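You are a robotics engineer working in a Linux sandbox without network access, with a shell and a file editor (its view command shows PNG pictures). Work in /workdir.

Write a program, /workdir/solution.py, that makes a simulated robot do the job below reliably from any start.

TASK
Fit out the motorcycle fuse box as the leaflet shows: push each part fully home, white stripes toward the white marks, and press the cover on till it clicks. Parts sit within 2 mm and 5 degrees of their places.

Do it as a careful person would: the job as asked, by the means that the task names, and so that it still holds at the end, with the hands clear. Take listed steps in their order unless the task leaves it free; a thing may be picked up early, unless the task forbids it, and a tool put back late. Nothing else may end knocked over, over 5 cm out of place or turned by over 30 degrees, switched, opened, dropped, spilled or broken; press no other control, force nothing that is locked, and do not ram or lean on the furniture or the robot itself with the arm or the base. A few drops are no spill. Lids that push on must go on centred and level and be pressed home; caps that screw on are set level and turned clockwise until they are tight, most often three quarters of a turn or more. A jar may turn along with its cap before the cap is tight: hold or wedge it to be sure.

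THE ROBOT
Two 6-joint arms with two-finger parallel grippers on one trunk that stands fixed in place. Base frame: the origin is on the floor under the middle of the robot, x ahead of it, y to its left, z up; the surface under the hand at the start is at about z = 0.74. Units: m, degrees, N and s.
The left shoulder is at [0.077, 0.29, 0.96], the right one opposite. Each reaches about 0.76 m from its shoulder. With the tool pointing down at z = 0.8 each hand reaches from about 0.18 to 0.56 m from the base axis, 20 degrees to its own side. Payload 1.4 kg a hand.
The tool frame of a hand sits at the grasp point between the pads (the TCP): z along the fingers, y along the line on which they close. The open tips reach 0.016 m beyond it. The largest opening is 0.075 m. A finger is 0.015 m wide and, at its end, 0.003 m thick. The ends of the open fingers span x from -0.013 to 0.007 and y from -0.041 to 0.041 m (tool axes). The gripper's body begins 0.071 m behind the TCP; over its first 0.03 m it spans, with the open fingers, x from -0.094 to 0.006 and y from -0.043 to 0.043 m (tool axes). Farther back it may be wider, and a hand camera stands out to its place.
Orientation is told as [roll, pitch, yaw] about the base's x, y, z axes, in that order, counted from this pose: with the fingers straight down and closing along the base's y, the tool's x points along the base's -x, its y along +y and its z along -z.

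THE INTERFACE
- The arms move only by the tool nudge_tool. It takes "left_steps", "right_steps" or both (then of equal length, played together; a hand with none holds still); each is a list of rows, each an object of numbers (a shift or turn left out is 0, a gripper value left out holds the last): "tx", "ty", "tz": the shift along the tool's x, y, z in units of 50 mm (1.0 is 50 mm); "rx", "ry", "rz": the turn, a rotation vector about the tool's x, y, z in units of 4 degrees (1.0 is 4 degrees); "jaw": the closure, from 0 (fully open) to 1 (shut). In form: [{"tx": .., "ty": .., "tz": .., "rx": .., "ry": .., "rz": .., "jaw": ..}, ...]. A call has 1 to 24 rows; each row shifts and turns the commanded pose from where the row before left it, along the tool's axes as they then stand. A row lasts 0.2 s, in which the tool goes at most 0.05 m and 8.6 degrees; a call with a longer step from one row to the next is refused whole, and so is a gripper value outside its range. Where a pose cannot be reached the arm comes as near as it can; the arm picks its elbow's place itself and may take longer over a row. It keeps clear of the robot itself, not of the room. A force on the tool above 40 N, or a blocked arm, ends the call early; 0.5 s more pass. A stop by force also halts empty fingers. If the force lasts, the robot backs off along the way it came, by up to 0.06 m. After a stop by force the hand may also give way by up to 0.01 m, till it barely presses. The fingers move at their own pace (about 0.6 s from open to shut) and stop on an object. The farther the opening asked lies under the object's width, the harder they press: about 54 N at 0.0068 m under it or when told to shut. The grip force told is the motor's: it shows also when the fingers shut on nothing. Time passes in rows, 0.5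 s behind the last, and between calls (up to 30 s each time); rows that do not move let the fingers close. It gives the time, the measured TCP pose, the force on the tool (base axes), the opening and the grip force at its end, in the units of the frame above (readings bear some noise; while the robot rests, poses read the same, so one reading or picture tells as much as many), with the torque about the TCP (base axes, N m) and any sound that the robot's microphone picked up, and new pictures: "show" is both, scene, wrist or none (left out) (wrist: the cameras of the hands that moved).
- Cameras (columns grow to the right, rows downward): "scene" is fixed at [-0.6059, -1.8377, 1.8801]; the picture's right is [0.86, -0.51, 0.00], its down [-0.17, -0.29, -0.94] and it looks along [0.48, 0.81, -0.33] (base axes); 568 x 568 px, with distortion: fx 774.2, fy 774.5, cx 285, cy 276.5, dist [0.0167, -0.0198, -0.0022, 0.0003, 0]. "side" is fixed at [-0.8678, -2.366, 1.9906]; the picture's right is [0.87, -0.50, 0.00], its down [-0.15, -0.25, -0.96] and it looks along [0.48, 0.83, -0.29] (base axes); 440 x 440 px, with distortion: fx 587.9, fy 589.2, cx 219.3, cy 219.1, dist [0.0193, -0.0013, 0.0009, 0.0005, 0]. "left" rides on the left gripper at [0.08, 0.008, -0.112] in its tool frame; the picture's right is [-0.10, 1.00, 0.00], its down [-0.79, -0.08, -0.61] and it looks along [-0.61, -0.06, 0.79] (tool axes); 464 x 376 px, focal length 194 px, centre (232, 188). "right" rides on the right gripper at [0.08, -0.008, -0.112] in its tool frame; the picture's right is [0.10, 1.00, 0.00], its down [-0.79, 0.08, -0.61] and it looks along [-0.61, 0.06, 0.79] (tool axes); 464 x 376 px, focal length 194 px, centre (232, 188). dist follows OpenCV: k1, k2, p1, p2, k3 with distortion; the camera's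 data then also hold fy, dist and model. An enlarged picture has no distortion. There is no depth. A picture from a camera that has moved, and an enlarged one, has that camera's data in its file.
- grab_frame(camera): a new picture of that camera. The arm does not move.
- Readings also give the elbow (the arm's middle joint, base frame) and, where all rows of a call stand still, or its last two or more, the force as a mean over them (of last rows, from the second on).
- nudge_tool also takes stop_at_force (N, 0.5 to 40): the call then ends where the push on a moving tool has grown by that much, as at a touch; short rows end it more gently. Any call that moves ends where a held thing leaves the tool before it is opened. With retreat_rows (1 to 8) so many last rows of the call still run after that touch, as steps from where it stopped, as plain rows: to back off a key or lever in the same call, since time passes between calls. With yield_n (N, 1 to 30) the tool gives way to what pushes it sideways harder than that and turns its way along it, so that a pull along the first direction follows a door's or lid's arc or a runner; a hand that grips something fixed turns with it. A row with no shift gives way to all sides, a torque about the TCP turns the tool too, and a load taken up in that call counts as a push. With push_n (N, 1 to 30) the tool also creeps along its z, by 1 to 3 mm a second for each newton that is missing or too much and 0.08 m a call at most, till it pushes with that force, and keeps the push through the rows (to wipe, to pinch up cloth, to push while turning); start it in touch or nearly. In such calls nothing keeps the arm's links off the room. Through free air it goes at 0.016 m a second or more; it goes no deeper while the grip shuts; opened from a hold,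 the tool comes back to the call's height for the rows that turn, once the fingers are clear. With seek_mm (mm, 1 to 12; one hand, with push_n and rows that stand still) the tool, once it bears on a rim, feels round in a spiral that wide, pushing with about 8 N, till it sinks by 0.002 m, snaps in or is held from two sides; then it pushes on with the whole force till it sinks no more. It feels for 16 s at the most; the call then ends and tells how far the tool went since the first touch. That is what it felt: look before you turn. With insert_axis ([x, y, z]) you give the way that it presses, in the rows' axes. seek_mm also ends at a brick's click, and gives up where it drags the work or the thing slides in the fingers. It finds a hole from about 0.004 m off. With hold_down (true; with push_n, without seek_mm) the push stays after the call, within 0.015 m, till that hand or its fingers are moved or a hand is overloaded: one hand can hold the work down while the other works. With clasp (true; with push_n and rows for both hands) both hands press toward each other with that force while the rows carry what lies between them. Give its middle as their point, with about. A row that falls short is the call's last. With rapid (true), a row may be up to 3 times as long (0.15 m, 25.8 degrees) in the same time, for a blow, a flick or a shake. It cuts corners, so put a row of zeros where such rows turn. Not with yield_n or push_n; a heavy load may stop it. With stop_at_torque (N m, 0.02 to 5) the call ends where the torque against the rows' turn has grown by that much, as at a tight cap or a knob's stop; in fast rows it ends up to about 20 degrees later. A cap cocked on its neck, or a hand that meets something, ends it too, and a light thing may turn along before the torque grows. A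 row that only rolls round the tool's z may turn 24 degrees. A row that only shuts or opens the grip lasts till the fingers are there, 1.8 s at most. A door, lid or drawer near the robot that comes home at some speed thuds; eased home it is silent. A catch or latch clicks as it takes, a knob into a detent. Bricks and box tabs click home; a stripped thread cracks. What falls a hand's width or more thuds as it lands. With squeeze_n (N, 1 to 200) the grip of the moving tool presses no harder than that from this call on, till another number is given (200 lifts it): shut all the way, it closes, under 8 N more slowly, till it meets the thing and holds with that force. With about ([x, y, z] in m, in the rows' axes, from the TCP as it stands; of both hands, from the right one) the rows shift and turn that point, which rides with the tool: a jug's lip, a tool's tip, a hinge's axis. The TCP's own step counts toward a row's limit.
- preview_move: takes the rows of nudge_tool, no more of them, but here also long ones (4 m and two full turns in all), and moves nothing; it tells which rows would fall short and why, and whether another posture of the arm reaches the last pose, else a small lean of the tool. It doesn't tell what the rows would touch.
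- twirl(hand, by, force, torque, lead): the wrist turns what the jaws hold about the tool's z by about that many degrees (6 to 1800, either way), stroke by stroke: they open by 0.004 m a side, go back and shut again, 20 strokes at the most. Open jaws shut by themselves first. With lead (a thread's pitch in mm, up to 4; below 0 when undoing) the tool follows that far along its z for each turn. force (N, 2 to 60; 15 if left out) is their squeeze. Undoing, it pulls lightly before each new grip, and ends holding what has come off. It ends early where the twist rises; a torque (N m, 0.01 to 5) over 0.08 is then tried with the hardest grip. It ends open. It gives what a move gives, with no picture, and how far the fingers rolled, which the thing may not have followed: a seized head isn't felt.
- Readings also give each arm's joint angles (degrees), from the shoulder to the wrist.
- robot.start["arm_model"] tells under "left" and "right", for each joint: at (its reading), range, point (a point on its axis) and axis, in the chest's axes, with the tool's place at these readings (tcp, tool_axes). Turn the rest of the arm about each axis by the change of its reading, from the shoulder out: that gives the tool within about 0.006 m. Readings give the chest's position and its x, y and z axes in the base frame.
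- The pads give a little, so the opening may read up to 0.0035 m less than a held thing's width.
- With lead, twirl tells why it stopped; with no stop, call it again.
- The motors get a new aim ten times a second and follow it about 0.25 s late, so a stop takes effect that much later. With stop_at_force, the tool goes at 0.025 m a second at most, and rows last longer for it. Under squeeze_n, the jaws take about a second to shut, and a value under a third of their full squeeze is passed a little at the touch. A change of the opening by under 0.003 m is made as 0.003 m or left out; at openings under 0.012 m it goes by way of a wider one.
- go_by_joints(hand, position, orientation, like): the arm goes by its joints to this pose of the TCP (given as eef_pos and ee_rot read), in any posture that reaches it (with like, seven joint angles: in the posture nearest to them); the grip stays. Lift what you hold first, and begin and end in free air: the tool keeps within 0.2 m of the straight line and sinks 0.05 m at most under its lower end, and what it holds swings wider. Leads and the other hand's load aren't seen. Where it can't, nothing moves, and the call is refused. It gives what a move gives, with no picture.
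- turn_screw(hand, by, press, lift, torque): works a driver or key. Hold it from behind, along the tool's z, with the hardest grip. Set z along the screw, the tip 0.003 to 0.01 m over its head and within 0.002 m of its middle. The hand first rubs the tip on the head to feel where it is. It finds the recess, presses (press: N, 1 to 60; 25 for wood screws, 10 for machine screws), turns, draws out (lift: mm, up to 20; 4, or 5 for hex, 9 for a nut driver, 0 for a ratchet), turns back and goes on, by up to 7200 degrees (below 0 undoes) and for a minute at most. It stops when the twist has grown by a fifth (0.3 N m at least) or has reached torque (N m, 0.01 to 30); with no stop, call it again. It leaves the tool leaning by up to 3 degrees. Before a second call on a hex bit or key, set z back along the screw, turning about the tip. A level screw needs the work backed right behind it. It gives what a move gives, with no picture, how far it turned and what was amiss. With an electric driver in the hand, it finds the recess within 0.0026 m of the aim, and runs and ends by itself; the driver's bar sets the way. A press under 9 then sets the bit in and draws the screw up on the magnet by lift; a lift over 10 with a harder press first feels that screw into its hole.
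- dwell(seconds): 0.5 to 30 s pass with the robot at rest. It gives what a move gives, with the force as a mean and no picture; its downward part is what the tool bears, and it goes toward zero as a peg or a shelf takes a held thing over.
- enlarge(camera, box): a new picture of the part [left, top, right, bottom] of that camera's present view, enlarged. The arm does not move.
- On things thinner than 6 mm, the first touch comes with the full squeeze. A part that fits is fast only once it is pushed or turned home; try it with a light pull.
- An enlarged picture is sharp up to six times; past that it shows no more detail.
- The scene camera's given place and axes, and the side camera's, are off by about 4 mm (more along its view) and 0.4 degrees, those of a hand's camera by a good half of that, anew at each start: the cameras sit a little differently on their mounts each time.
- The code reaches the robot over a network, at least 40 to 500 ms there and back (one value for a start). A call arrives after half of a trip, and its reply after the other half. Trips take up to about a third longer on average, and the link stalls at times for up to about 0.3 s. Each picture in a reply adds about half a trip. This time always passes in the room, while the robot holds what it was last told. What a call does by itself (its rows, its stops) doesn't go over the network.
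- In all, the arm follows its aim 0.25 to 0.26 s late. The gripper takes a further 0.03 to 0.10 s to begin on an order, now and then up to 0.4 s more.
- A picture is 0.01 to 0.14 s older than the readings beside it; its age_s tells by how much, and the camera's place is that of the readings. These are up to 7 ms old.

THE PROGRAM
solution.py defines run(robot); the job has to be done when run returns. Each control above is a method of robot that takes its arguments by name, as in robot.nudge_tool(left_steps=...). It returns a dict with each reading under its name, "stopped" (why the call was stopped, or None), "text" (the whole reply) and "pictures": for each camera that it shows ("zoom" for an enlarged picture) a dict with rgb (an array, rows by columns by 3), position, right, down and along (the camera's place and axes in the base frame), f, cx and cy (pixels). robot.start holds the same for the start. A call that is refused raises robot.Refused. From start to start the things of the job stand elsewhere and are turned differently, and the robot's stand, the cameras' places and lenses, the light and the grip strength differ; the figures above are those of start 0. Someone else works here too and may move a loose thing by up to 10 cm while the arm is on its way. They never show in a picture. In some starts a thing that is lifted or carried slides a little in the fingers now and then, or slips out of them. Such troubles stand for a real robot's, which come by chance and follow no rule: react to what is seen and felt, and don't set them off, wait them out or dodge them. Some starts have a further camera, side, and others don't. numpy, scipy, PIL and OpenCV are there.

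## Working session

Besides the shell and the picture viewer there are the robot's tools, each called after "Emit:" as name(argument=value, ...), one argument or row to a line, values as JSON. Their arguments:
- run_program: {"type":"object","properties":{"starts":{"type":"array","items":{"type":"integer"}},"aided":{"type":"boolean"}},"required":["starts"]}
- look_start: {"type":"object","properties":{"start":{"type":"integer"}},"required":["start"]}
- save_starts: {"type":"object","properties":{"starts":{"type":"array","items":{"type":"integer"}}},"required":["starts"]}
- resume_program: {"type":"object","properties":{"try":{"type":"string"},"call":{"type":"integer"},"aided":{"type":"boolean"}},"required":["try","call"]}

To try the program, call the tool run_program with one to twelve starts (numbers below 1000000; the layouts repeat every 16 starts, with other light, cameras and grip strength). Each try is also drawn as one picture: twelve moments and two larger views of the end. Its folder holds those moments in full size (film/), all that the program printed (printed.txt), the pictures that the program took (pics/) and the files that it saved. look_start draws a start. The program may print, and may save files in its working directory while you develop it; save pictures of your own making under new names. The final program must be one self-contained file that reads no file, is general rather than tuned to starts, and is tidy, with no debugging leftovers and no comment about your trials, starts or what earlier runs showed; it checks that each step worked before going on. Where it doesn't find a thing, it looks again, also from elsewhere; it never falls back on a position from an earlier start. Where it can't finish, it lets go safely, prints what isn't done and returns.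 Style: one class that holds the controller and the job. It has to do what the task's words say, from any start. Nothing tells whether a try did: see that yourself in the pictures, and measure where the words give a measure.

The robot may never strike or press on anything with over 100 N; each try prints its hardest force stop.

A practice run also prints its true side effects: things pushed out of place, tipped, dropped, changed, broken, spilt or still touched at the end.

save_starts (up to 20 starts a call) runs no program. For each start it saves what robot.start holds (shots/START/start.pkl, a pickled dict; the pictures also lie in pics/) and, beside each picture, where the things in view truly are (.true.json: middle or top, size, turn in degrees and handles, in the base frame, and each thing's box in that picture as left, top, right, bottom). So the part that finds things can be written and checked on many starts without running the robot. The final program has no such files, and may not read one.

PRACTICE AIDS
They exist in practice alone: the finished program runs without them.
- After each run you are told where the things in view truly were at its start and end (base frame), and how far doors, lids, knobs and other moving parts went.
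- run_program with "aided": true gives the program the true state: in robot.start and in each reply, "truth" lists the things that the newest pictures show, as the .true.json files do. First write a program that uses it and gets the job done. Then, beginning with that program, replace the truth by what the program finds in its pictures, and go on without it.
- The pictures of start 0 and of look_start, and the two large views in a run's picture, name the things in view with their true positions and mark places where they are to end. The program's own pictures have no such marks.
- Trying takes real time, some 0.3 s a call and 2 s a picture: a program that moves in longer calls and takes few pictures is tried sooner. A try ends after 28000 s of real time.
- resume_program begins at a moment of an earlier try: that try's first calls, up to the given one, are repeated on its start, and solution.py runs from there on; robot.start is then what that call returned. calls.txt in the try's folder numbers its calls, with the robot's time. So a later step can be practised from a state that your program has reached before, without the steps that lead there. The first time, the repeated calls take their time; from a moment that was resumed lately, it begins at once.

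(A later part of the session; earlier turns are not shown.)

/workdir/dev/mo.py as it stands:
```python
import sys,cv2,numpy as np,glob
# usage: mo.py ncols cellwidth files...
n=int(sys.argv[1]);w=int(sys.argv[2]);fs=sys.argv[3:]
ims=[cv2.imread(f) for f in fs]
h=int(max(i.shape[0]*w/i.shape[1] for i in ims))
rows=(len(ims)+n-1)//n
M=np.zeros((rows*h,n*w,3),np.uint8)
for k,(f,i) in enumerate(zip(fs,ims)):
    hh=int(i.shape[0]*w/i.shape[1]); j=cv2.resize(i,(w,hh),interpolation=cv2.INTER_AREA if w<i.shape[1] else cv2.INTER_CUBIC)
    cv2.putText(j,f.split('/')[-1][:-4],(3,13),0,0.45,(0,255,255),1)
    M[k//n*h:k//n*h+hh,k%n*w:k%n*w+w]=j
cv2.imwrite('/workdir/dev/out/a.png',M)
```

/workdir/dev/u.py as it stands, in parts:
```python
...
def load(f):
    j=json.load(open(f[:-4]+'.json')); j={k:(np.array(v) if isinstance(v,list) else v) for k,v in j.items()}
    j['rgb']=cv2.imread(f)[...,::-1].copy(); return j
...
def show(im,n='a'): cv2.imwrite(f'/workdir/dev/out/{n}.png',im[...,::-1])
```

View /workdir/dev/out/a.png

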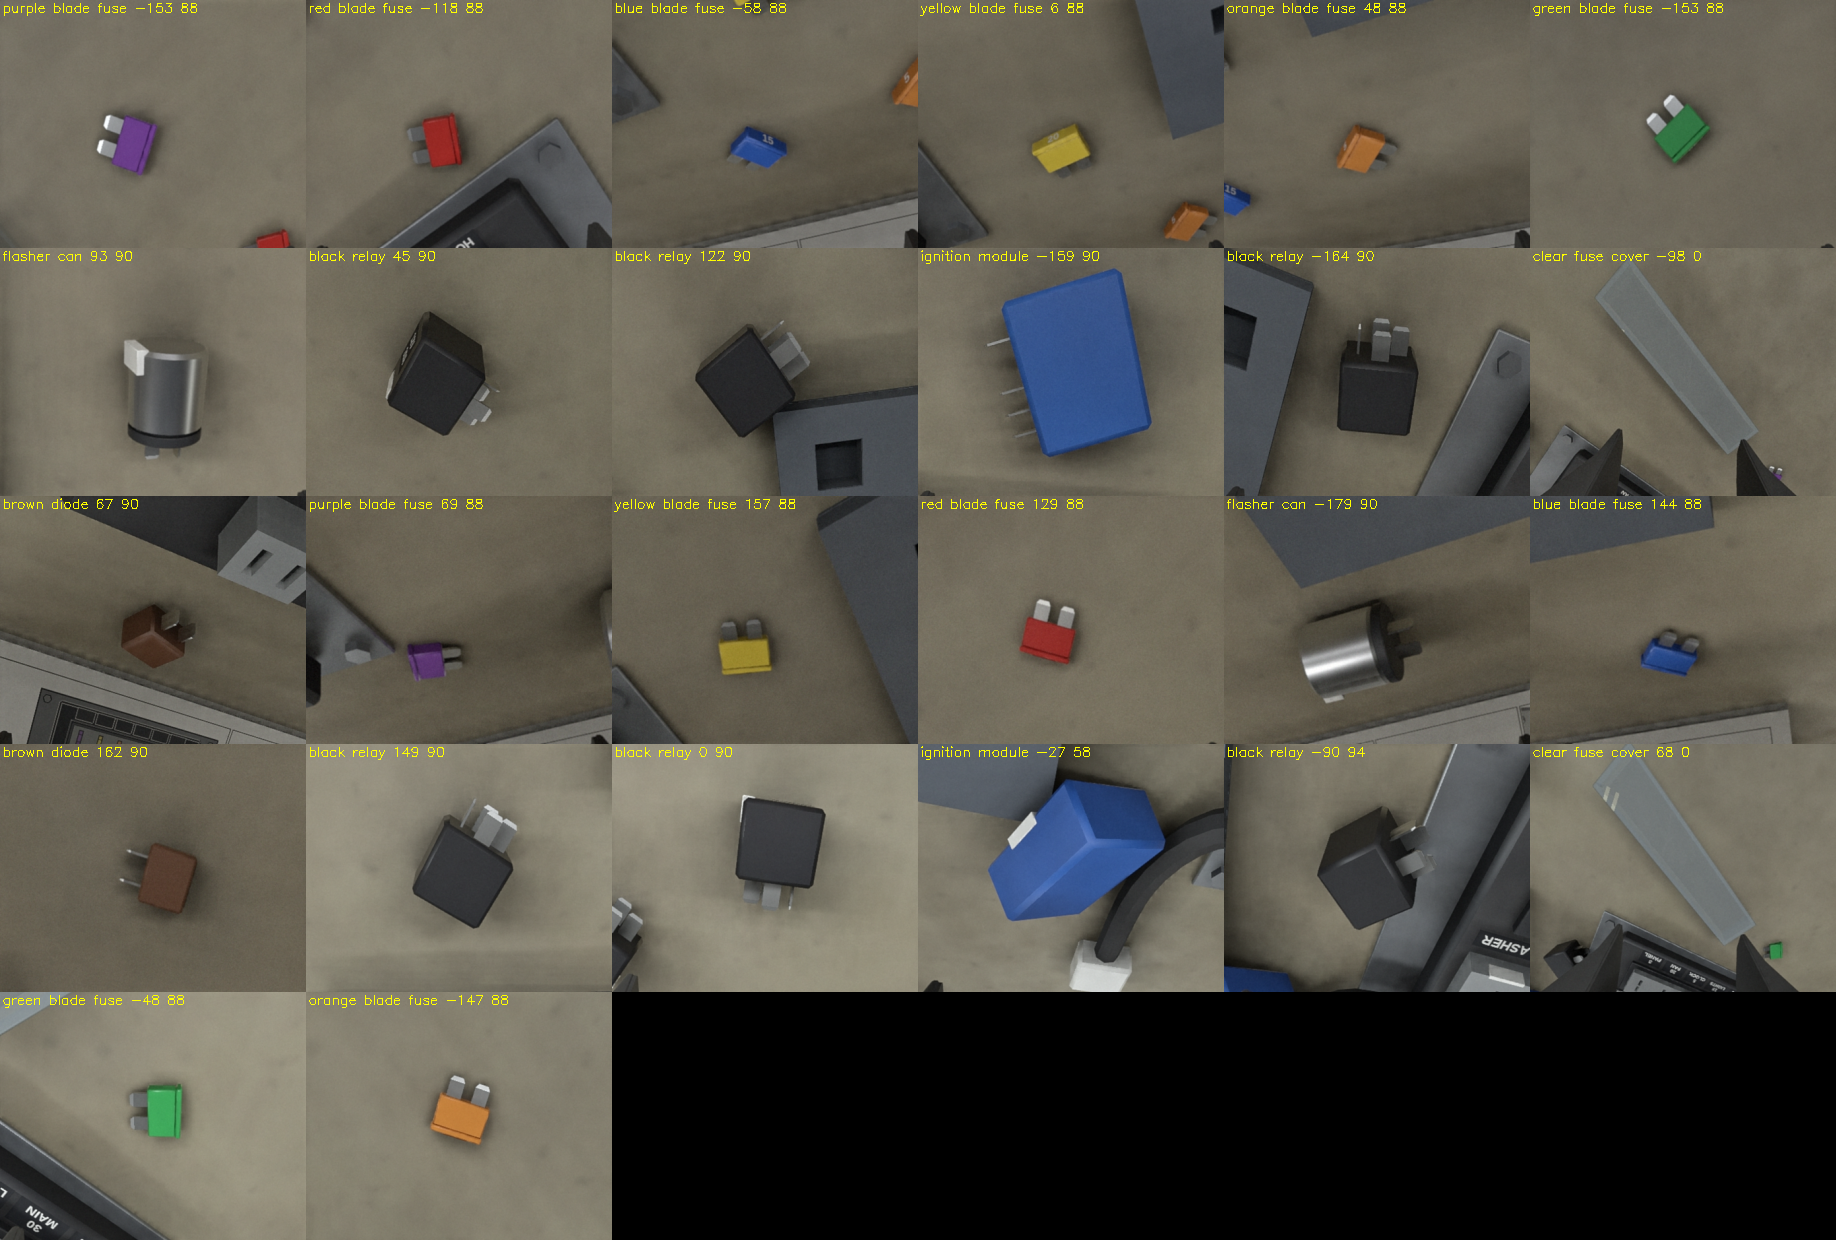

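Emit:
run_program(
  starts=[16,17,18,19,21,22,23,24,25,26,28,29],
  aided=true,
)

```text
start 16: the program ran to its end; ended at 87 s after 74 calls; force stops 0; side effects: none; picture: runs/008_start16/film.png
truly, at the start (base frame, m): red blade fuse middle [0.584, 0.049, 0.742], turned 146.0 degrees; green blade fuse middle [0.474, 0.023, 0.742], turned 66.0 degrees; blue blade fuse middle [0.535, 0.074, 0.742], turned -63.0 degrees; orange blade fuse middle [0.366, 0.062, 0.742], turned 164.0 degrees; yellow blade fuse middle [0.647, 0.092, 0.742], turned 160.0 degrees; black relay middle [0.346, -0.029, 0.754], turned 33.0 degrees; black relay middle [0.414, -0.271, 0.754], turned -54.0 degrees; black relay middle [0.406, -0.381, 0.754], turned 33.0 degrees; flasher can middle [0.519, 0.324, 0.755], turned -34.0 degrees; ignition module middle [0.421, -0.491, 0.752], turned -148.0 degrees; brown diode middle [0.414, 0.222, 0.746], turned 95.0 degrees; clear fuse cover middle [0.35, -0.137, 0.752], turned -13.0 degrees; fuse holder middle [0.535, 0.16, 0.748], turned -90.0 degrees; relay holder middle [0.545, -0.4, 0.748], turned -90.0 degrees
truly, at the end (base frame, m): red blade fuse middle [0.584, 0.049, 0.742], turned 146.0 degrees; green blade fuse middle [0.474, 0.023, 0.742], turned 66.0 degrees; blue blade fuse middle [0.535, 0.074, 0.742], turned -63.0 degrees; orange blade fuse middle [0.366, 0.062, 0.742], turned 164.0 degrees; yellow blade fuse middle [0.647, 0.092, 0.742], turned 160.0 degrees; purple blade fuse middle [0.664, -0.16, 0.742], turned -157.0 degrees; black relay middle [0.346, -0.029, 0.754], turned 33.0 degrees; black relay middle [0.414, -0.271, 0.754], turned -54.0 degrees; black relay middle [0.406, -0.381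, 0.754], turned 33.0 degrees; flasher can middle [0.519, 0.324, 0.755], turned -34.0 degrees; ignition module middle [0.421, -0.491, 0.752], turned -148.0 degrees; brown diode middle [0.414, 0.222, 0.746], turned 95.0 degrees; clear fuse cover middle [0.35, -0.137, 0.752], turned -13.0 degrees; relay holder middle [0.545, -0.4, 0.748], turned -90.0 degrees; fuse holder middle [0.535, 0.16, 0.748], turned -90.0 degrees

start 17: the program ran to its end; ended at 76 s after 76 calls; force stops 0; side effects: none; picture: runs/008_start17/film.png
truly, at the start (base frame, m): red blade fuse middle [0.494, 0.194, 0.742], turned -45.0 degrees; green blade fuse middle [0.436, 0.206, 0.742], turned 146.0 degrees; blue blade fuse middle [0.435, 0.034, 0.742], turned -157.0 degrees; orange blade fuse middle [0.393, 0.008, 0.742], turned -108.0 degrees; yellow blade fuse middle [0.326, 0.086, 0.742], turned -91.0 degrees; purple blade fuse middle [0.588, 0.494, 0.742], turned -82.0 degrees; black relay middle [0.686, -0.206, 0.754], turned 66.0 degrees; black relay middle [0.689, 0.013, 0.754], turned -58.0 degrees; black relay middle [0.376, -0.327, 0.754], turned -136.0 degrees; flasher can middle [0.32, 0.161, 0.755], turned -173.0 degrees; ignition module middle [0.59, -0.25, 0.772], turned -90.0 degrees; brown diode middle [0.38, 0.358, 0.746], turned -161.0 degrees; clear fuse cover middle [0.356, -0.097, 0.752], turned -126.0 degrees; relay holder middle [0.545, -0.25, 0.748], turned -90.0 degrees; fuse holder middle [0.535, 0.31, 0.748], turned -90.0 degrees
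truly, at the end (base frame, m): red blade fuse middle [0.494, 0.194, 0.742], turned -45.0 degrees; green blade fuse middle [0.436, 0.206, 0.742], turned 146.0 degrees; blue blade fuse middle [0.435, 0.034, 0.742], turned -157.0 degrees; orange blade fuse middle [0.393, 0.008, 0.742], turned -108.0 degrees; yellow blade fuse middle [0.326, 0.086, 0.742], turned -91.0 degrees; purple blade fuse middle [0.588, 0.494, 0.742], turned -82.0 degrees; black relay middle [0.686, -0.206, 0.754], turned 66.0 degrees; black relay middle [0.689, 0.013, 0.754], turned -58.0 degrees; black relay middle [0.376, -0.327, 0.754], turned -136.0 degrees; flasher can middle [0.32, 0.161, 0.755], turned -173.0 degrees; ignition module middle [0.59, -0.25, 0.772], turned -90.0 degrees; brown diode middle [0.38, 0.358, 0.746], turned -161.0 degrees; clear fuse cover middle [0.356, -0.097, 0.752], turned -126.0 degrees; fuse holder middle [0.535, 0.31, 0.748], turned -90.0 degrees; relay holder middle [0.545, -0.25, 0.748], turned -90.0 degrees

start 18: the program ran to its end; ended at 79 s after 76 calls; force stops 0; side effects: none; picture: runs/008_start18/film.png
truly, at the start (base frame, m): red blade fuse middle [0.442, 0.268, 0.742], turned -10.0 degrees; green blade fuse middle [0.408, 0.051, 0.742], turned -174.0 degrees; blue blade fuse middle [0.465, 0.16, 0.742], turned 180.0 degrees; yellow blade fuse middle [0.706, 0.176, 0.742], turned -38.0 degrees; purple blade fuse middle [0.458, -0.159, 0.742], turned 179.0 degrees; black relay middle [0.488, -0.462, 0.754], turned -63.0 degrees; black relay middle [0.566, -0.23, 0.754], turned 162.0 degrees; black relay middle [0.492, -0.522, 0.754], turned 133.0 degrees; flasher can middle [0.358, 0.14, 0.755], turned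 -78.0 degrees; ignition module middle [0.737, -0.292, 0.752], turned -22.0 degrees; brown diode middle [0.464, 0.211, 0.746], turned -116.0 degrees; clear fuse cover middle [0.384, -0.153, 0.752], turned 93.0 degrees; fuse holder middle [0.585, 0.21, 0.748], turned -90.0 degrees; relay holder middle [0.595, -0.35, 0.748], turned -90.0 degrees
truly, at the end (base frame, m): red blade fuse middle [0.442, 0.268, 0.742], turned -10.0 degrees; green blade fuse middle [0.408, 0.051, 0.742], turned -174.0 degrees; blue blade fuse middle [0.465, 0.16, 0.742], turned 180.0 degrees; orange blade fuse middle [0.638, 0.343, 0.742], turned -160.0 degrees; yellow blade fuse middle [0.706, 0.176, 0.742], turned -38.0 degrees; purple blade fuse middle [0.458, -0.159, 0.742], turned 179.0 degrees; black relay middle [0.488, -0.462, 0.754], turned -63.0 degrees; black relay middle [0.566, -0.23, 0.754], turned 162.0 degrees; black relay middle [0.492, -0.522, 0.754], turned 133.0 degrees; flasher can middle [0.358, 0.14, 0.755], turned -78.0 degrees; ignition module middle [0.737, -0.292, 0.752], turned -22.0 degrees; brown diode middle [0.464, 0.211, 0.746], turned -116.0 degrees; clear fuse cover middle [0.384, -0.153, 0.752], turned 93.0 degrees; relay holder middle [0.595, -0.35, 0.748], turned -90.0 degrees; fuse holder middle [0.585, 0.21, 0.748], turned -90.0 degrees

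start 19: the program ran to its end; ended at 90 s after 74 calls; force stops 0; side effects: none; picture: runs/008_start19/film.png
truly, at the start (base frame, m): red blade fuse middle [0.704, 0.081, 0.742], turned -62.0 degrees; green blade fuse middle [0.582, 0.05, 0.742], turned -175.0 degrees; blue blade fuse middle [0.538, 0.041, 0.742], turned 165.0 degrees; orange blade fuse middle [0.401, -0.084, 0.742], turned -102.0 degrees; yellow blade fuse middle [0.456, 0.078, 0.742], turned -3.0 degrees; purple blade fuse middle [0.691, 0.037, 0.742], turned -101.0 degrees; black relay middle [0.426, -0.208, 0.754], turned 127.0 degrees; black relay middle [0.44, -0.442, 0.754], turned 75.0 degrees; black relay middle [0.621, -0.549, 0.754], turned 157.0 degrees; flasher can middle [0.357, 0.235, 0.755], turned -94.0 degrees; ignition module middle [0.44, -0.299, 0.752], turned 96.0 degrees; brown diode middle [0.481, 0.257, 0.746], turned -145.0 degrees; clear fuse cover middle [0.339, -0.114, 0.752], turned -95.0 degrees; relay holder middle [0.595, -0.4, 0.748], turned -90.0 degrees
truly, at the end (base frame, m): green blade fuse middle [0.582, 0.05, 0.742], turned -175.0 degrees; blue blade fuse middle [0.538, 0.041, 0.742], turned 165.0 degrees; orange blade fuse middle [0.401, -0.084, 0.742], turned -102.0 degrees; yellow blade fuse middle [0.456, 0.078, 0.742], turned -3.0 degrees; purple blade fuse middle [0.691, 0.037, 0.742], turned -101.0 degrees; black relay middle [0.426, -0.208, 0.754], turned 127.0 degrees; black relay middle [0.44, -0.442, 0.754], turned 75.0 degrees; black relay middle [0.621, -0.549, 0.754], turned 157.0 degrees; flasher can middle [0.357, 0.235, 0.755], turned -94.0 degrees; ignition module middle [0.44, -0.299, 0.752], turned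 96.0 degrees; brown diode middle [0.481, 0.257, 0.746], turned -145.0 degrees; clear fuse cover middle [0.339, -0.114, 0.752], turned -95.0 degrees; relay holder middle [0.595, -0.4, 0.748], turned -90.0 degrees; fuse holder middle [0.585, 0.16, 0.748], turned -90.0 degrees

start 21: the program ran to its end; ended at 66 s after 74 calls; force stops 0; side effects: none; picture: runs/008_start21/film.png
truly, at the start (base frame, m): red blade fuse middle [0.648, 0.074, 0.742], turned 139.0 degrees; green blade fuse middle [0.423, -0.144, 0.742], turned 58.0 degrees; blue blade fuse middle [0.661, 0.141, 0.742], turned 106.0 degrees; orange blade fuse middle [0.364, -0.112, 0.742], turned -145.0 degrees; yellow blade fuse middle [0.485, -0.014, 0.742], turned -122.0 degrees; purple blade fuse middle [0.245, -0.032, 0.742], turned 147.0 degrees; black relay middle [0.401, -0.365, 0.754], turned 49.0 degrees; black relay middle [0.435, -0.429, 0.754], turned -84.0 degrees; black relay middle [0.375, -0.215, 0.754], turned 156.0 degrees; flasher can middle [0.496, 0.255, 0.755], turned 137.0 degrees; ignition module middle [0.314, -0.303, 0.752], turned -101.0 degrees; brown diode middle [0.543, 0.011, 0.746], turned -134.0 degrees; clear fuse cover middle [0.362, -0.015, 0.752], turned -4.0 degrees; fuse holder middle [0.535, 0.11, 0.748], turned -90.0 degrees; relay holder middle [0.545, -0.45, 0.748], turned -90.0 degrees
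truly, at the end (base frame, m): red blade fuse middle [0.648, 0.074, 0.742], turned 139.0 degrees; green blade fuse middle [0.423, -0.144, 0.742], turned 58.0 degrees; blue blade fuse middle [0.661, 0.141, 0.742], turned 106.0 degrees; orange blade fuse middle [0.364, -0.112, 0.742], turned -145.0 degrees; yellow blade fuse middle [0.485, -0.014, 0.742], turned -122.0 degrees; purple blade fuse middle [0.245, -0.032, 0.742], turned 147.0 degrees; black relay middle [0.401, -0.365, 0.754], turned 49.0 degrees; black relay middle [0.435, -0.429, 0.754], turned -84.0 degrees; black relay middle [0.375, -0.215, 0.754], turned 156.0 degrees; flasher can middle [0.496, 0.255, 0.755], turned 137.0 degrees; ignition module middle [0.314, -0.303, 0.752], turned -101.0 degrees; brown diode middle [0.543, 0.011, 0.746], turned -134.0 degrees; clear fuse cover middle [0.362, -0.015, 0.752], turned -4.0 degrees; relay holder middle [0.545, -0.45, 0.748], turned -90.0 degrees; fuse holder middle [0.535, 0.11, 0.748], turned -90.0 degrees

start 22: the program ran to its end; ended at 64 s after 76 calls; force stops 0; side effects: none; picture: runs/008_start22/film.png
truly, at the start (base frame, m): red blade fuse middle [0.368, 0.273, 0.742], turned 74.0 degrees; green blade fuse middle [0.418, 0.151, 0.742], turned -67.0 degrees; blue blade fuse middle [0.417, 0.037, 0.742], turned 89.0 degrees; yellow blade fuse middle [0.487, 0.313, 0.742], turned 163.0 degrees; purple blade fuse middle [0.641, 0.1, 0.742], turned 51.0 degrees; black relay middle [0.372, -0.279, 0.754], turned -150.0 degrees; black relay middle [0.727, -0.275, 0.754], turned -38.0 degrees; black relay middle [0.493, -0.234, 0.754], turned -65.0 degrees; flasher can middle [0.695, 0.07, 0.755], turned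 86.0 degrees; ignition module middle [0.541, -0.215, 0.754], turned 112.0 degrees; brown diode middle [0.527, 0.098, 0.746], turned -169.0 degrees; clear fuse cover middle [0.322, -0.076, 0.752], turned 43.0 degrees; relay holder middle [0.545, -0.35, 0.748], turned -90.0 degrees
truly, at the end (base frame, m): red blade fuse middle [0.368, 0.273, 0.742], turned 74.0 degrees; green blade fuse middle [0.418, 0.151, 0.742], turned -67.0 degrees; blue blade fuse middle [0.417, 0.037, 0.742], turned 89.0 degrees; purple blade fuse middle [0.641, 0.1, 0.742], turned 51.0 degrees; black relay middle [0.372, -0.279, 0.754], turned -150.0 degrees; black relay middle [0.727, -0.275, 0.754], turned -38.0 degrees; black relay middle [0.493, -0.234, 0.754], turned -65.0 degrees; flasher can middle [0.695, 0.07, 0.755], turned 86.0 degrees; ignition module middle [0.541, -0.215, 0.754], turned 112.0 degrees; brown diode middle [0.527, 0.098, 0.746], turned -169.0 degrees; clear fuse cover middle [0.322, -0.076, 0.752], turned 43.0 degrees; relay holder middle [0.545, -0.35, 0.748], turned -90.0 degrees; fuse holder middle [0.535, 0.21, 0.748], turned -90.0 degrees

start 23: the program ran to its end; ended at 79 s after 76 calls; force stops 0; side effects: none; picture: runs/008_start23/film.png
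truly, at the start (base frame, m): red blade fuse middle [0.551, 0.095, 0.742], turned -38.0 degrees; green blade fuse middle [0.623, 0.106, 0.742], turned -33.0 degrees; blue blade fuse middle [0.485, 0.319, 0.742], turned -52.0 degrees; orange blade fuse middle [0.36, 0.194, 0.742], turned 46.0 degrees; yellow blade fuse middle [0.518, 0.133, 0.742], turned 118.0 degrees; purple blade fuse middle [0.691, 0.062, 0.742], turned 97.0 degrees; black relay middle [0.329, -0.209, 0.754], turned 33.0 degrees; black relay middle [0.682, -0.103, 0.754], turned 122.0 degrees; black relay middle [0.69, -0.3, 0.754], turned -45.0 degrees; flasher can middle [0.302, 0.261, 0.755], turned -141.0 degrees; ignition module middle [0.38, -0.353, 0.752], turned -168.0 degrees; brown diode middle [0.484, 0.078, 0.746], turned 55.0 degrees; clear fuse cover middle [0.382, -0.046, 0.752], turned 108.0 degrees; fuse holder middle [0.535, 0.21, 0.748], turned -90.0 degrees; relay holder middle [0.545, -0.35, 0.748], turned -90.0 degrees
truly, at the end (base frame, m): red blade fuse middle [0.551, 0.095, 0.742], turned -38.0 degrees; green blade fuse middle [0.623, 0.106, 0.742], turned -33.0 degrees; orange blade fuse middle [0.36, 0.194, 0.742], turned 46.0 degrees; yellow blade fuse middle [0.518, 0.133, 0.742], turned 118.0 degrees; purple blade fuse middle [0.691, 0.062, 0.742], turned 97.0 degrees; black relay middle [0.329, -0.209, 0.754], turned 33.0 degrees; black relay middle [0.682, -0.103, 0.754], turned 122.0 degrees; black relay middle [0.69, -0.3, 0.754], turned -45.0 degrees; flasher can middle [0.302, 0.261, 0.755], turned -141.0 degrees; ignition module middle [0.38, -0.353, 0.752], turned -168.0 degrees; brown diode middle [0.484, 0.078, 0.746], turned 55.0 degrees; clear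 fuse cover middle [0.382, -0.046, 0.752], turned 108.0 degrees; relay holder middle [0.545, -0.35, 0.748], turned -90.0 degrees; fuse holder middle [0.535, 0.21, 0.748], turned -90.0 degrees

start 24: the program ran to its end; ended at 61 s after 76 calls; force stops 0; side effects: none; picture: runs/008_start24/film.png
truly, at the start (base frame, m): red blade fuse middle [0.409, 0.067, 0.742], turned -39.0 degrees; green blade fuse middle [0.417, 0.324, 0.742], turned 110.0 degrees; blue blade fuse middle [0.453, 0.121, 0.742], turned -90.0 degrees; orange blade fuse middle [0.415, 0.008, 0.742], turned -92.0 degrees; yellow blade fuse middle [0.411, 0.152, 0.742], turned 65.0 degrees; purple blade fuse middle [0.494, 0.072, 0.742], turned 108.0 degrees; black relay middle [0.57, -0.219, 0.754], turned 179.0 degrees; black relay middle [0.673, -0.324, 0.754], turned -57.0 degrees; black relay middle [0.297, -0.166, 0.754], turned 151.0 degrees; flasher can middle [0.353, 0.18, 0.755], turned -24.0 degrees; ignition module middle [0.445, -0.205, 0.754], turned -9.0 degrees; brown diode middle [0.686, -0.091, 0.746], turned -84.0 degrees; clear fuse cover middle [0.345, -0.086, 0.752], turned 174.0 degrees; fuse holder middle [0.535, 0.21, 0.748], turned -90.0 degrees; relay holder middle [0.545, -0.35, 0.748], turned -90.0 degrees
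truly, at the end (base frame, m): red blade fuse middle [0.409, 0.067, 0.742], turned -39.0 degrees; green blade fuse middle [0.417, 0.324, 0.742], turned 110.0 degrees; blue blade fuse middle [0.453, 0.121, 0.742], turned -90.0 degrees; orange blade fuse middle [0.415, 0.008, 0.742], turned -92.0 degrees; yellow blade fuse middle [0.411, 0.152, 0.742], turned 65.0 degrees; purple blade fuse middle [0.494, 0.072, 0.742], turned 108.0 degrees; black relay middle [0.57, -0.219, 0.754], turned 179.0 degrees; black relay middle [0.673, -0.324, 0.754], turned -57.0 degrees; black relay middle [0.297, -0.166, 0.754], turned 151.0 degrees; flasher can middle [0.353, 0.18, 0.755], turned -24.0 degrees; ignition module middle [0.445, -0.205, 0.754], turned -9.0 degrees; brown diode middle [0.686, -0.091, 0.746], turned -84.0 degrees; clear fuse cover middle [0.345, -0.086, 0.752], turned 174.0 degrees; relay holder middle [0.545, -0.35, 0.748], turned -90.0 degrees; fuse holder middle [0.535, 0.21, 0.748], turned -90.0 degrees

start 25: the program ran to its end; ended at 69 s after 76 calls; force stops 0; side effects: none; picture: runs/008_start25/film.png
truly, at the start (base frame, m): red blade fuse middle [0.317, 0.035, 0.742], turned 125.0 degrees; green blade fuse middle [0.313, 0.206, 0.742], turned 102.0 degrees; blue blade fuse middle [0.595, 0.292, 0.742], turned 23.0 degrees; orange blade fuse middle [0.643, 0.189, 0.742], turned -121.0 degrees; yellow blade fuse middle [0.469, 0.372, 0.742], turned 176.0 degrees; purple blade fuse middle [0.426, 0.027, 0.742], turned 145.0 degrees; black relay middle [0.538, 0.073, 0.754], turned -95.0 degrees; black relay middle [0.565, -0.475, 0.754], turned -10.0 degrees; black relay middle [0.327, -0.295, 0.754], turned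 143.0 degrees; flasher can middle [0.683, 0.32, 0.755], turned -33.0 degrees; ignition module middle [0.498, -0.276, 0.752], turned -67.0 degrees; brown diode middle [0.638, 0.102, 0.746], turned 100.0 degrees; clear fuse cover middle [0.352, -0.115, 0.752], turned -124.0 degrees; fuse holder middle [0.535, 0.21, 0.748], turned -90.0 degrees; relay holder middle [0.609, -0.335, 0.748], turned -94.0 degrees
truly, at the end (base frame, m): red blade fuse middle [0.317, 0.035, 0.742], turned 125.0 degrees; green blade fuse middle [0.313, 0.206, 0.742], turned 102.0 degrees; blue blade fuse middle [0.595, 0.292, 0.742], turned 23.0 degrees; orange blade fuse middle [0.643, 0.189, 0.742], turned -121.0 degrees; yellow blade fuse middle [0.469, 0.372, 0.742], turned 176.0 degrees; purple blade fuse middle [0.426, 0.027, 0.742], turned 145.0 degrees; black relay middle [0.538, 0.073, 0.754], turned -95.0 degrees; black relay middle [0.327, -0.295, 0.754], turned 143.0 degrees; flasher can middle [0.683, 0.32, 0.755], turned -33.0 degrees; ignition module middle [0.498, -0.276, 0.752], turned -67.0 degrees; brown diode middle [0.638, 0.102, 0.746], turned 100.0 degrees; clear fuse cover middle [0.352, -0.115, 0.752], turned -124.0 degrees; fuse holder middle [0.535, 0.21, 0.748], turned -90.0 degrees; relay holder middle [0.609, -0.335, 0.748], turned -94.0 degrees

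start 26: the program ran to its end; ended at 62 s after 74 calls; force stops 0; side effects: none; picture: runs/008_start26/film.png
truly, at the start (base frame, m): red blade fuse middle [0.358, 0.131, 0.742], turned -10.0 degrees; green blade fuse middle [0.463, 0.211, 0.742], turned -52.0 degrees; blue blade fuse middle [0.355, 0.077, 0.742], turned 153.0 degrees; orange blade fuse middle [0.57, 0.218, 0.742], turned -165.0 degrees; yellow blade fuse middle [0.562, 0.259, 0.742], turned -133.0 degrees; black relay middle [0.39, -0.327, 0.754], turned -41.0 degrees; black relay middle [0.665, -0.436, 0.754], turned 8.0 degrees; black relay middle [0.521, -0.332, 0.754], turned -158.0 degrees; flasher can middle [0.353, -0.056, 0.755], turned 30.0 degrees; ignition module middle [0.34, -0.507, 0.752], turned 102.0 degrees; brown diode middle [0.701, 0.114, 0.746], turned 175.0 degrees; clear fuse cover middle [0.324, -0.236, 0.752], turned -4.0 degrees; relay holder middle [0.545, -0.45, 0.748], turned -90.0 degrees
truly, at the end (base frame, m): red blade fuse middle [0.358, 0.131, 0.742], turned -10.0 degrees; green blade fuse middle [0.463, 0.211, 0.742], turned -52.0 degrees; blue blade fuse middle [0.355, 0.077, 0.742], turned 153.0 degrees; orange blade fuse middle [0.57, 0.218, 0.742], turned -165.0 degrees; yellow blade fuse middle [0.562, 0.259, 0.742], turned -133.0 degrees; black relay middle [0.39, -0.327, 0.754], turned -41.0 degrees; black relay middle [0.665, -0.436, 0.754], turned 8.0 degrees; black relay middle [0.521, -0.332, 0.754], turned -158.0 degrees; flasher can middle [0.353, -0.056, 0.755], turned 30.0 degrees; ignition module middle [0.34, -0.507, 0.752], turned 102.0 degrees; brown diode middle [0.701, 0.114, 0.746], turned 175.0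 degrees; clear fuse cover middle [0.324, -0.236, 0.752], turned -4.0 degrees; relay holder middle [0.545, -0.45, 0.748], turned -90.0 degrees; fuse holder middle [0.535, 0.11, 0.748], turned -90.0 degrees

start 28: the program ran to its end; ended at 83 s after 76 calls; force stops 0; side effects: none; picture: runs/008_start28/film.png
truly, at the start (base frame, m): red blade fuse middle [0.39, 0.21, 0.742], turned -137.0 degrees; blue blade fuse middle [0.423, 0.038, 0.742], turned 47.0 degrees; orange blade fuse middle [0.323, 0.273, 0.742], turned -141.0 degrees; yellow blade fuse middle [0.368, 0.004, 0.742], turned -89.0 degrees; purple blade fuse middle [0.651, 0.085, 0.742], turned 82.0 degrees; black relay middle [0.704, -0.309, 0.754], turned -179.0 degrees; black relay middle [0.404, -0.154, 0.754], turned -38.0 degrees; black relay middle [0.41, -0.289, 0.754], turned -155.0 degrees; flasher can middle [0.489, 0.051, 0.758], turned 77.0 degrees; ignition module middle [0.647, -0.481, 0.752], turned -46.0 degrees; brown diode middle [0.604, 0.079, 0.746], turned -138.0 degrees; clear fuse cover middle [0.314, -0.128, 0.752], turned 87.0 degrees; fuse holder middle [0.535, 0.21, 0.748], turned -90.0 degrees; relay holder middle [0.545, -0.35, 0.748], turned -90.0 degrees
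truly, at the end (base frame, m): red blade fuse middle [0.39, 0.21, 0.742], turned -137.0 degrees; blue blade fuse middle [0.423, 0.038, 0.742], turned 47.0 degrees; orange blade fuse middle [0.323, 0.273, 0.742], turned -141.0 degrees; yellow blade fuse middle [0.368, 0.004, 0.742], turned -89.0 degrees; purple blade fuse middle [0.651, 0.085, 0.742], turned 82.0 degrees; black relay middle [0.704, -0.309, 0.754], turned -179.0 degrees; black relay middle [0.404, -0.154, 0.754], turned -38.0 degrees; black relay middle [0.41, -0.289, 0.754], turned -155.0 degrees; flasher can middle [0.489, 0.051, 0.758], turned 77.0 degrees; ignition module middle [0.647, -0.481, 0.752], turned -46.0 degrees; brown diode middle [0.604, 0.079, 0.746], turned -138.0 degrees; clear fuse cover middle [0.314, -0.128, 0.752], turned 87.0 degrees; relay holder middle [0.545, -0.35, 0.748], turned -90.0 degrees; fuse holder middle [0.535, 0.21, 0.748], turned -90.0 degrees

start 29: the program ran to its end; ended at 81 s after 74 calls; force stops 0; side effects: none; picture: runs/008_start29/film.png
truly, at the start (base frame, m): red blade fuse middle [0.355, 0.164, 0.742], turned 51.0 degrees; green blade fuse middle [0.357, 0.286, 0.742], turned -112.0 degrees; blue blade fuse middle [0.492, 0.196, 0.742], turned 143.0 degrees; orange blade fuse middle [0.333, 0.077, 0.742], turned 79.0 degrees; yellow blade fuse middle [0.41, 0.168, 0.742], turned 104.0 degrees; purple blade fuse middle [0.668, -0.038, 0.742], turned -161.0 degrees; black relay middle [0.385, -0.06, 0.754], turned -78.0 degrees; black relay middle [0.764, -0.064, 0.754], turned 29.0 degrees; black relay middle [0.48, -0.404, 0.754], turned -23.0 degrees; flasher can middle [0.585, 0.21, 0.755], turned -134.0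 degrees; ignition module middle [0.616, -0.432, 0.752], turned 49.0 degrees; brown diode middle [0.412, 0.074, 0.746], turned 29.0 degrees; clear fuse cover middle [0.304, -0.169, 0.752], turned 70.0 degrees; relay holder middle [0.545, -0.25, 0.748], turned -90.0 degrees; fuse holder middle [0.535, 0.31, 0.748], turned -90.0 degrees
truly, at the end (base frame, m): red blade fuse middle [0.355, 0.164, 0.742], turned 51.0 degrees; green blade fuse middle [0.357, 0.286, 0.742], turned -112.0 degrees; blue blade fuse middle [0.492, 0.196, 0.742], turned 143.0 degrees; orange blade fuse middle [0.333, 0.077, 0.742], turned 79.0 degrees; yellow blade fuse middle [0.41, 0.168, 0.742], turned 104.0 degrees; purple blade fuse middle [0.668, -0.038, 0.742], turned -161.0 degrees; black relay middle [0.385, -0.06, 0.754], turned -78.0 degrees; black relay middle [0.764, -0.064, 0.754], turned 29.0 degrees; black relay middle [0.48, -0.404, 0.754], turned -23.0 degrees; flasher can middle [0.585, 0.21, 0.755], turned -134.0 degrees; ignition module middle [0.616, -0.432, 0.752], turned 49.0 degrees; brown diode middle [0.412, 0.074, 0.746], turned 29.0 degrees; clear fuse cover middle [0.304, -0.169, 0.752], turned 70.0 degrees; fuse holder middle [0.535, 0.31, 0.748], turned -90.0 degrees; relay holder middle [0.545, -0.25, 0.748], turned -90.0 degrees
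no look {'name': 'black relay', 'centre': [0.764, -0.064, 0.754], 'size': [0.028, 0.028, 0.036], 'yaw': 29.0, 'tilt': 90, 'foot_top_z': [0.74, 0.768]}
```

```bash
cd /workdir
python3 -c "
from dev.u import *
ims=[]
for f in sorted(glob.glob('runs/008*/set.pkl')):
  for p in pickle.load(open(f,'rb'))['pics']:
    if p['kind']=='part' and p['truth']['name'] in('black relay','flasher can','ignition module'):
      im=cv2.resize(p['rgb'][38:338,82:382],None,fx=0.55,fy=0.55,interpolation=cv2.INTER_AREA); t=p['truth']; cv2.putText(im,'%s %d %d'%(f[14:16],t['yaw'],t['tilt']),(2,12),0,0.45,(255,255,0)); ims.append((t['name'],im))
ims=[i for n,i in sorted(ims,key=lambda a:a[0])]
while len(ims)%10: ims.append(ims[0]*0)
show(np.vstack([np.hstack(ims[i:i+10]) for i in range(0,len(ims),10)]))
"
```

```text
(no output)
```

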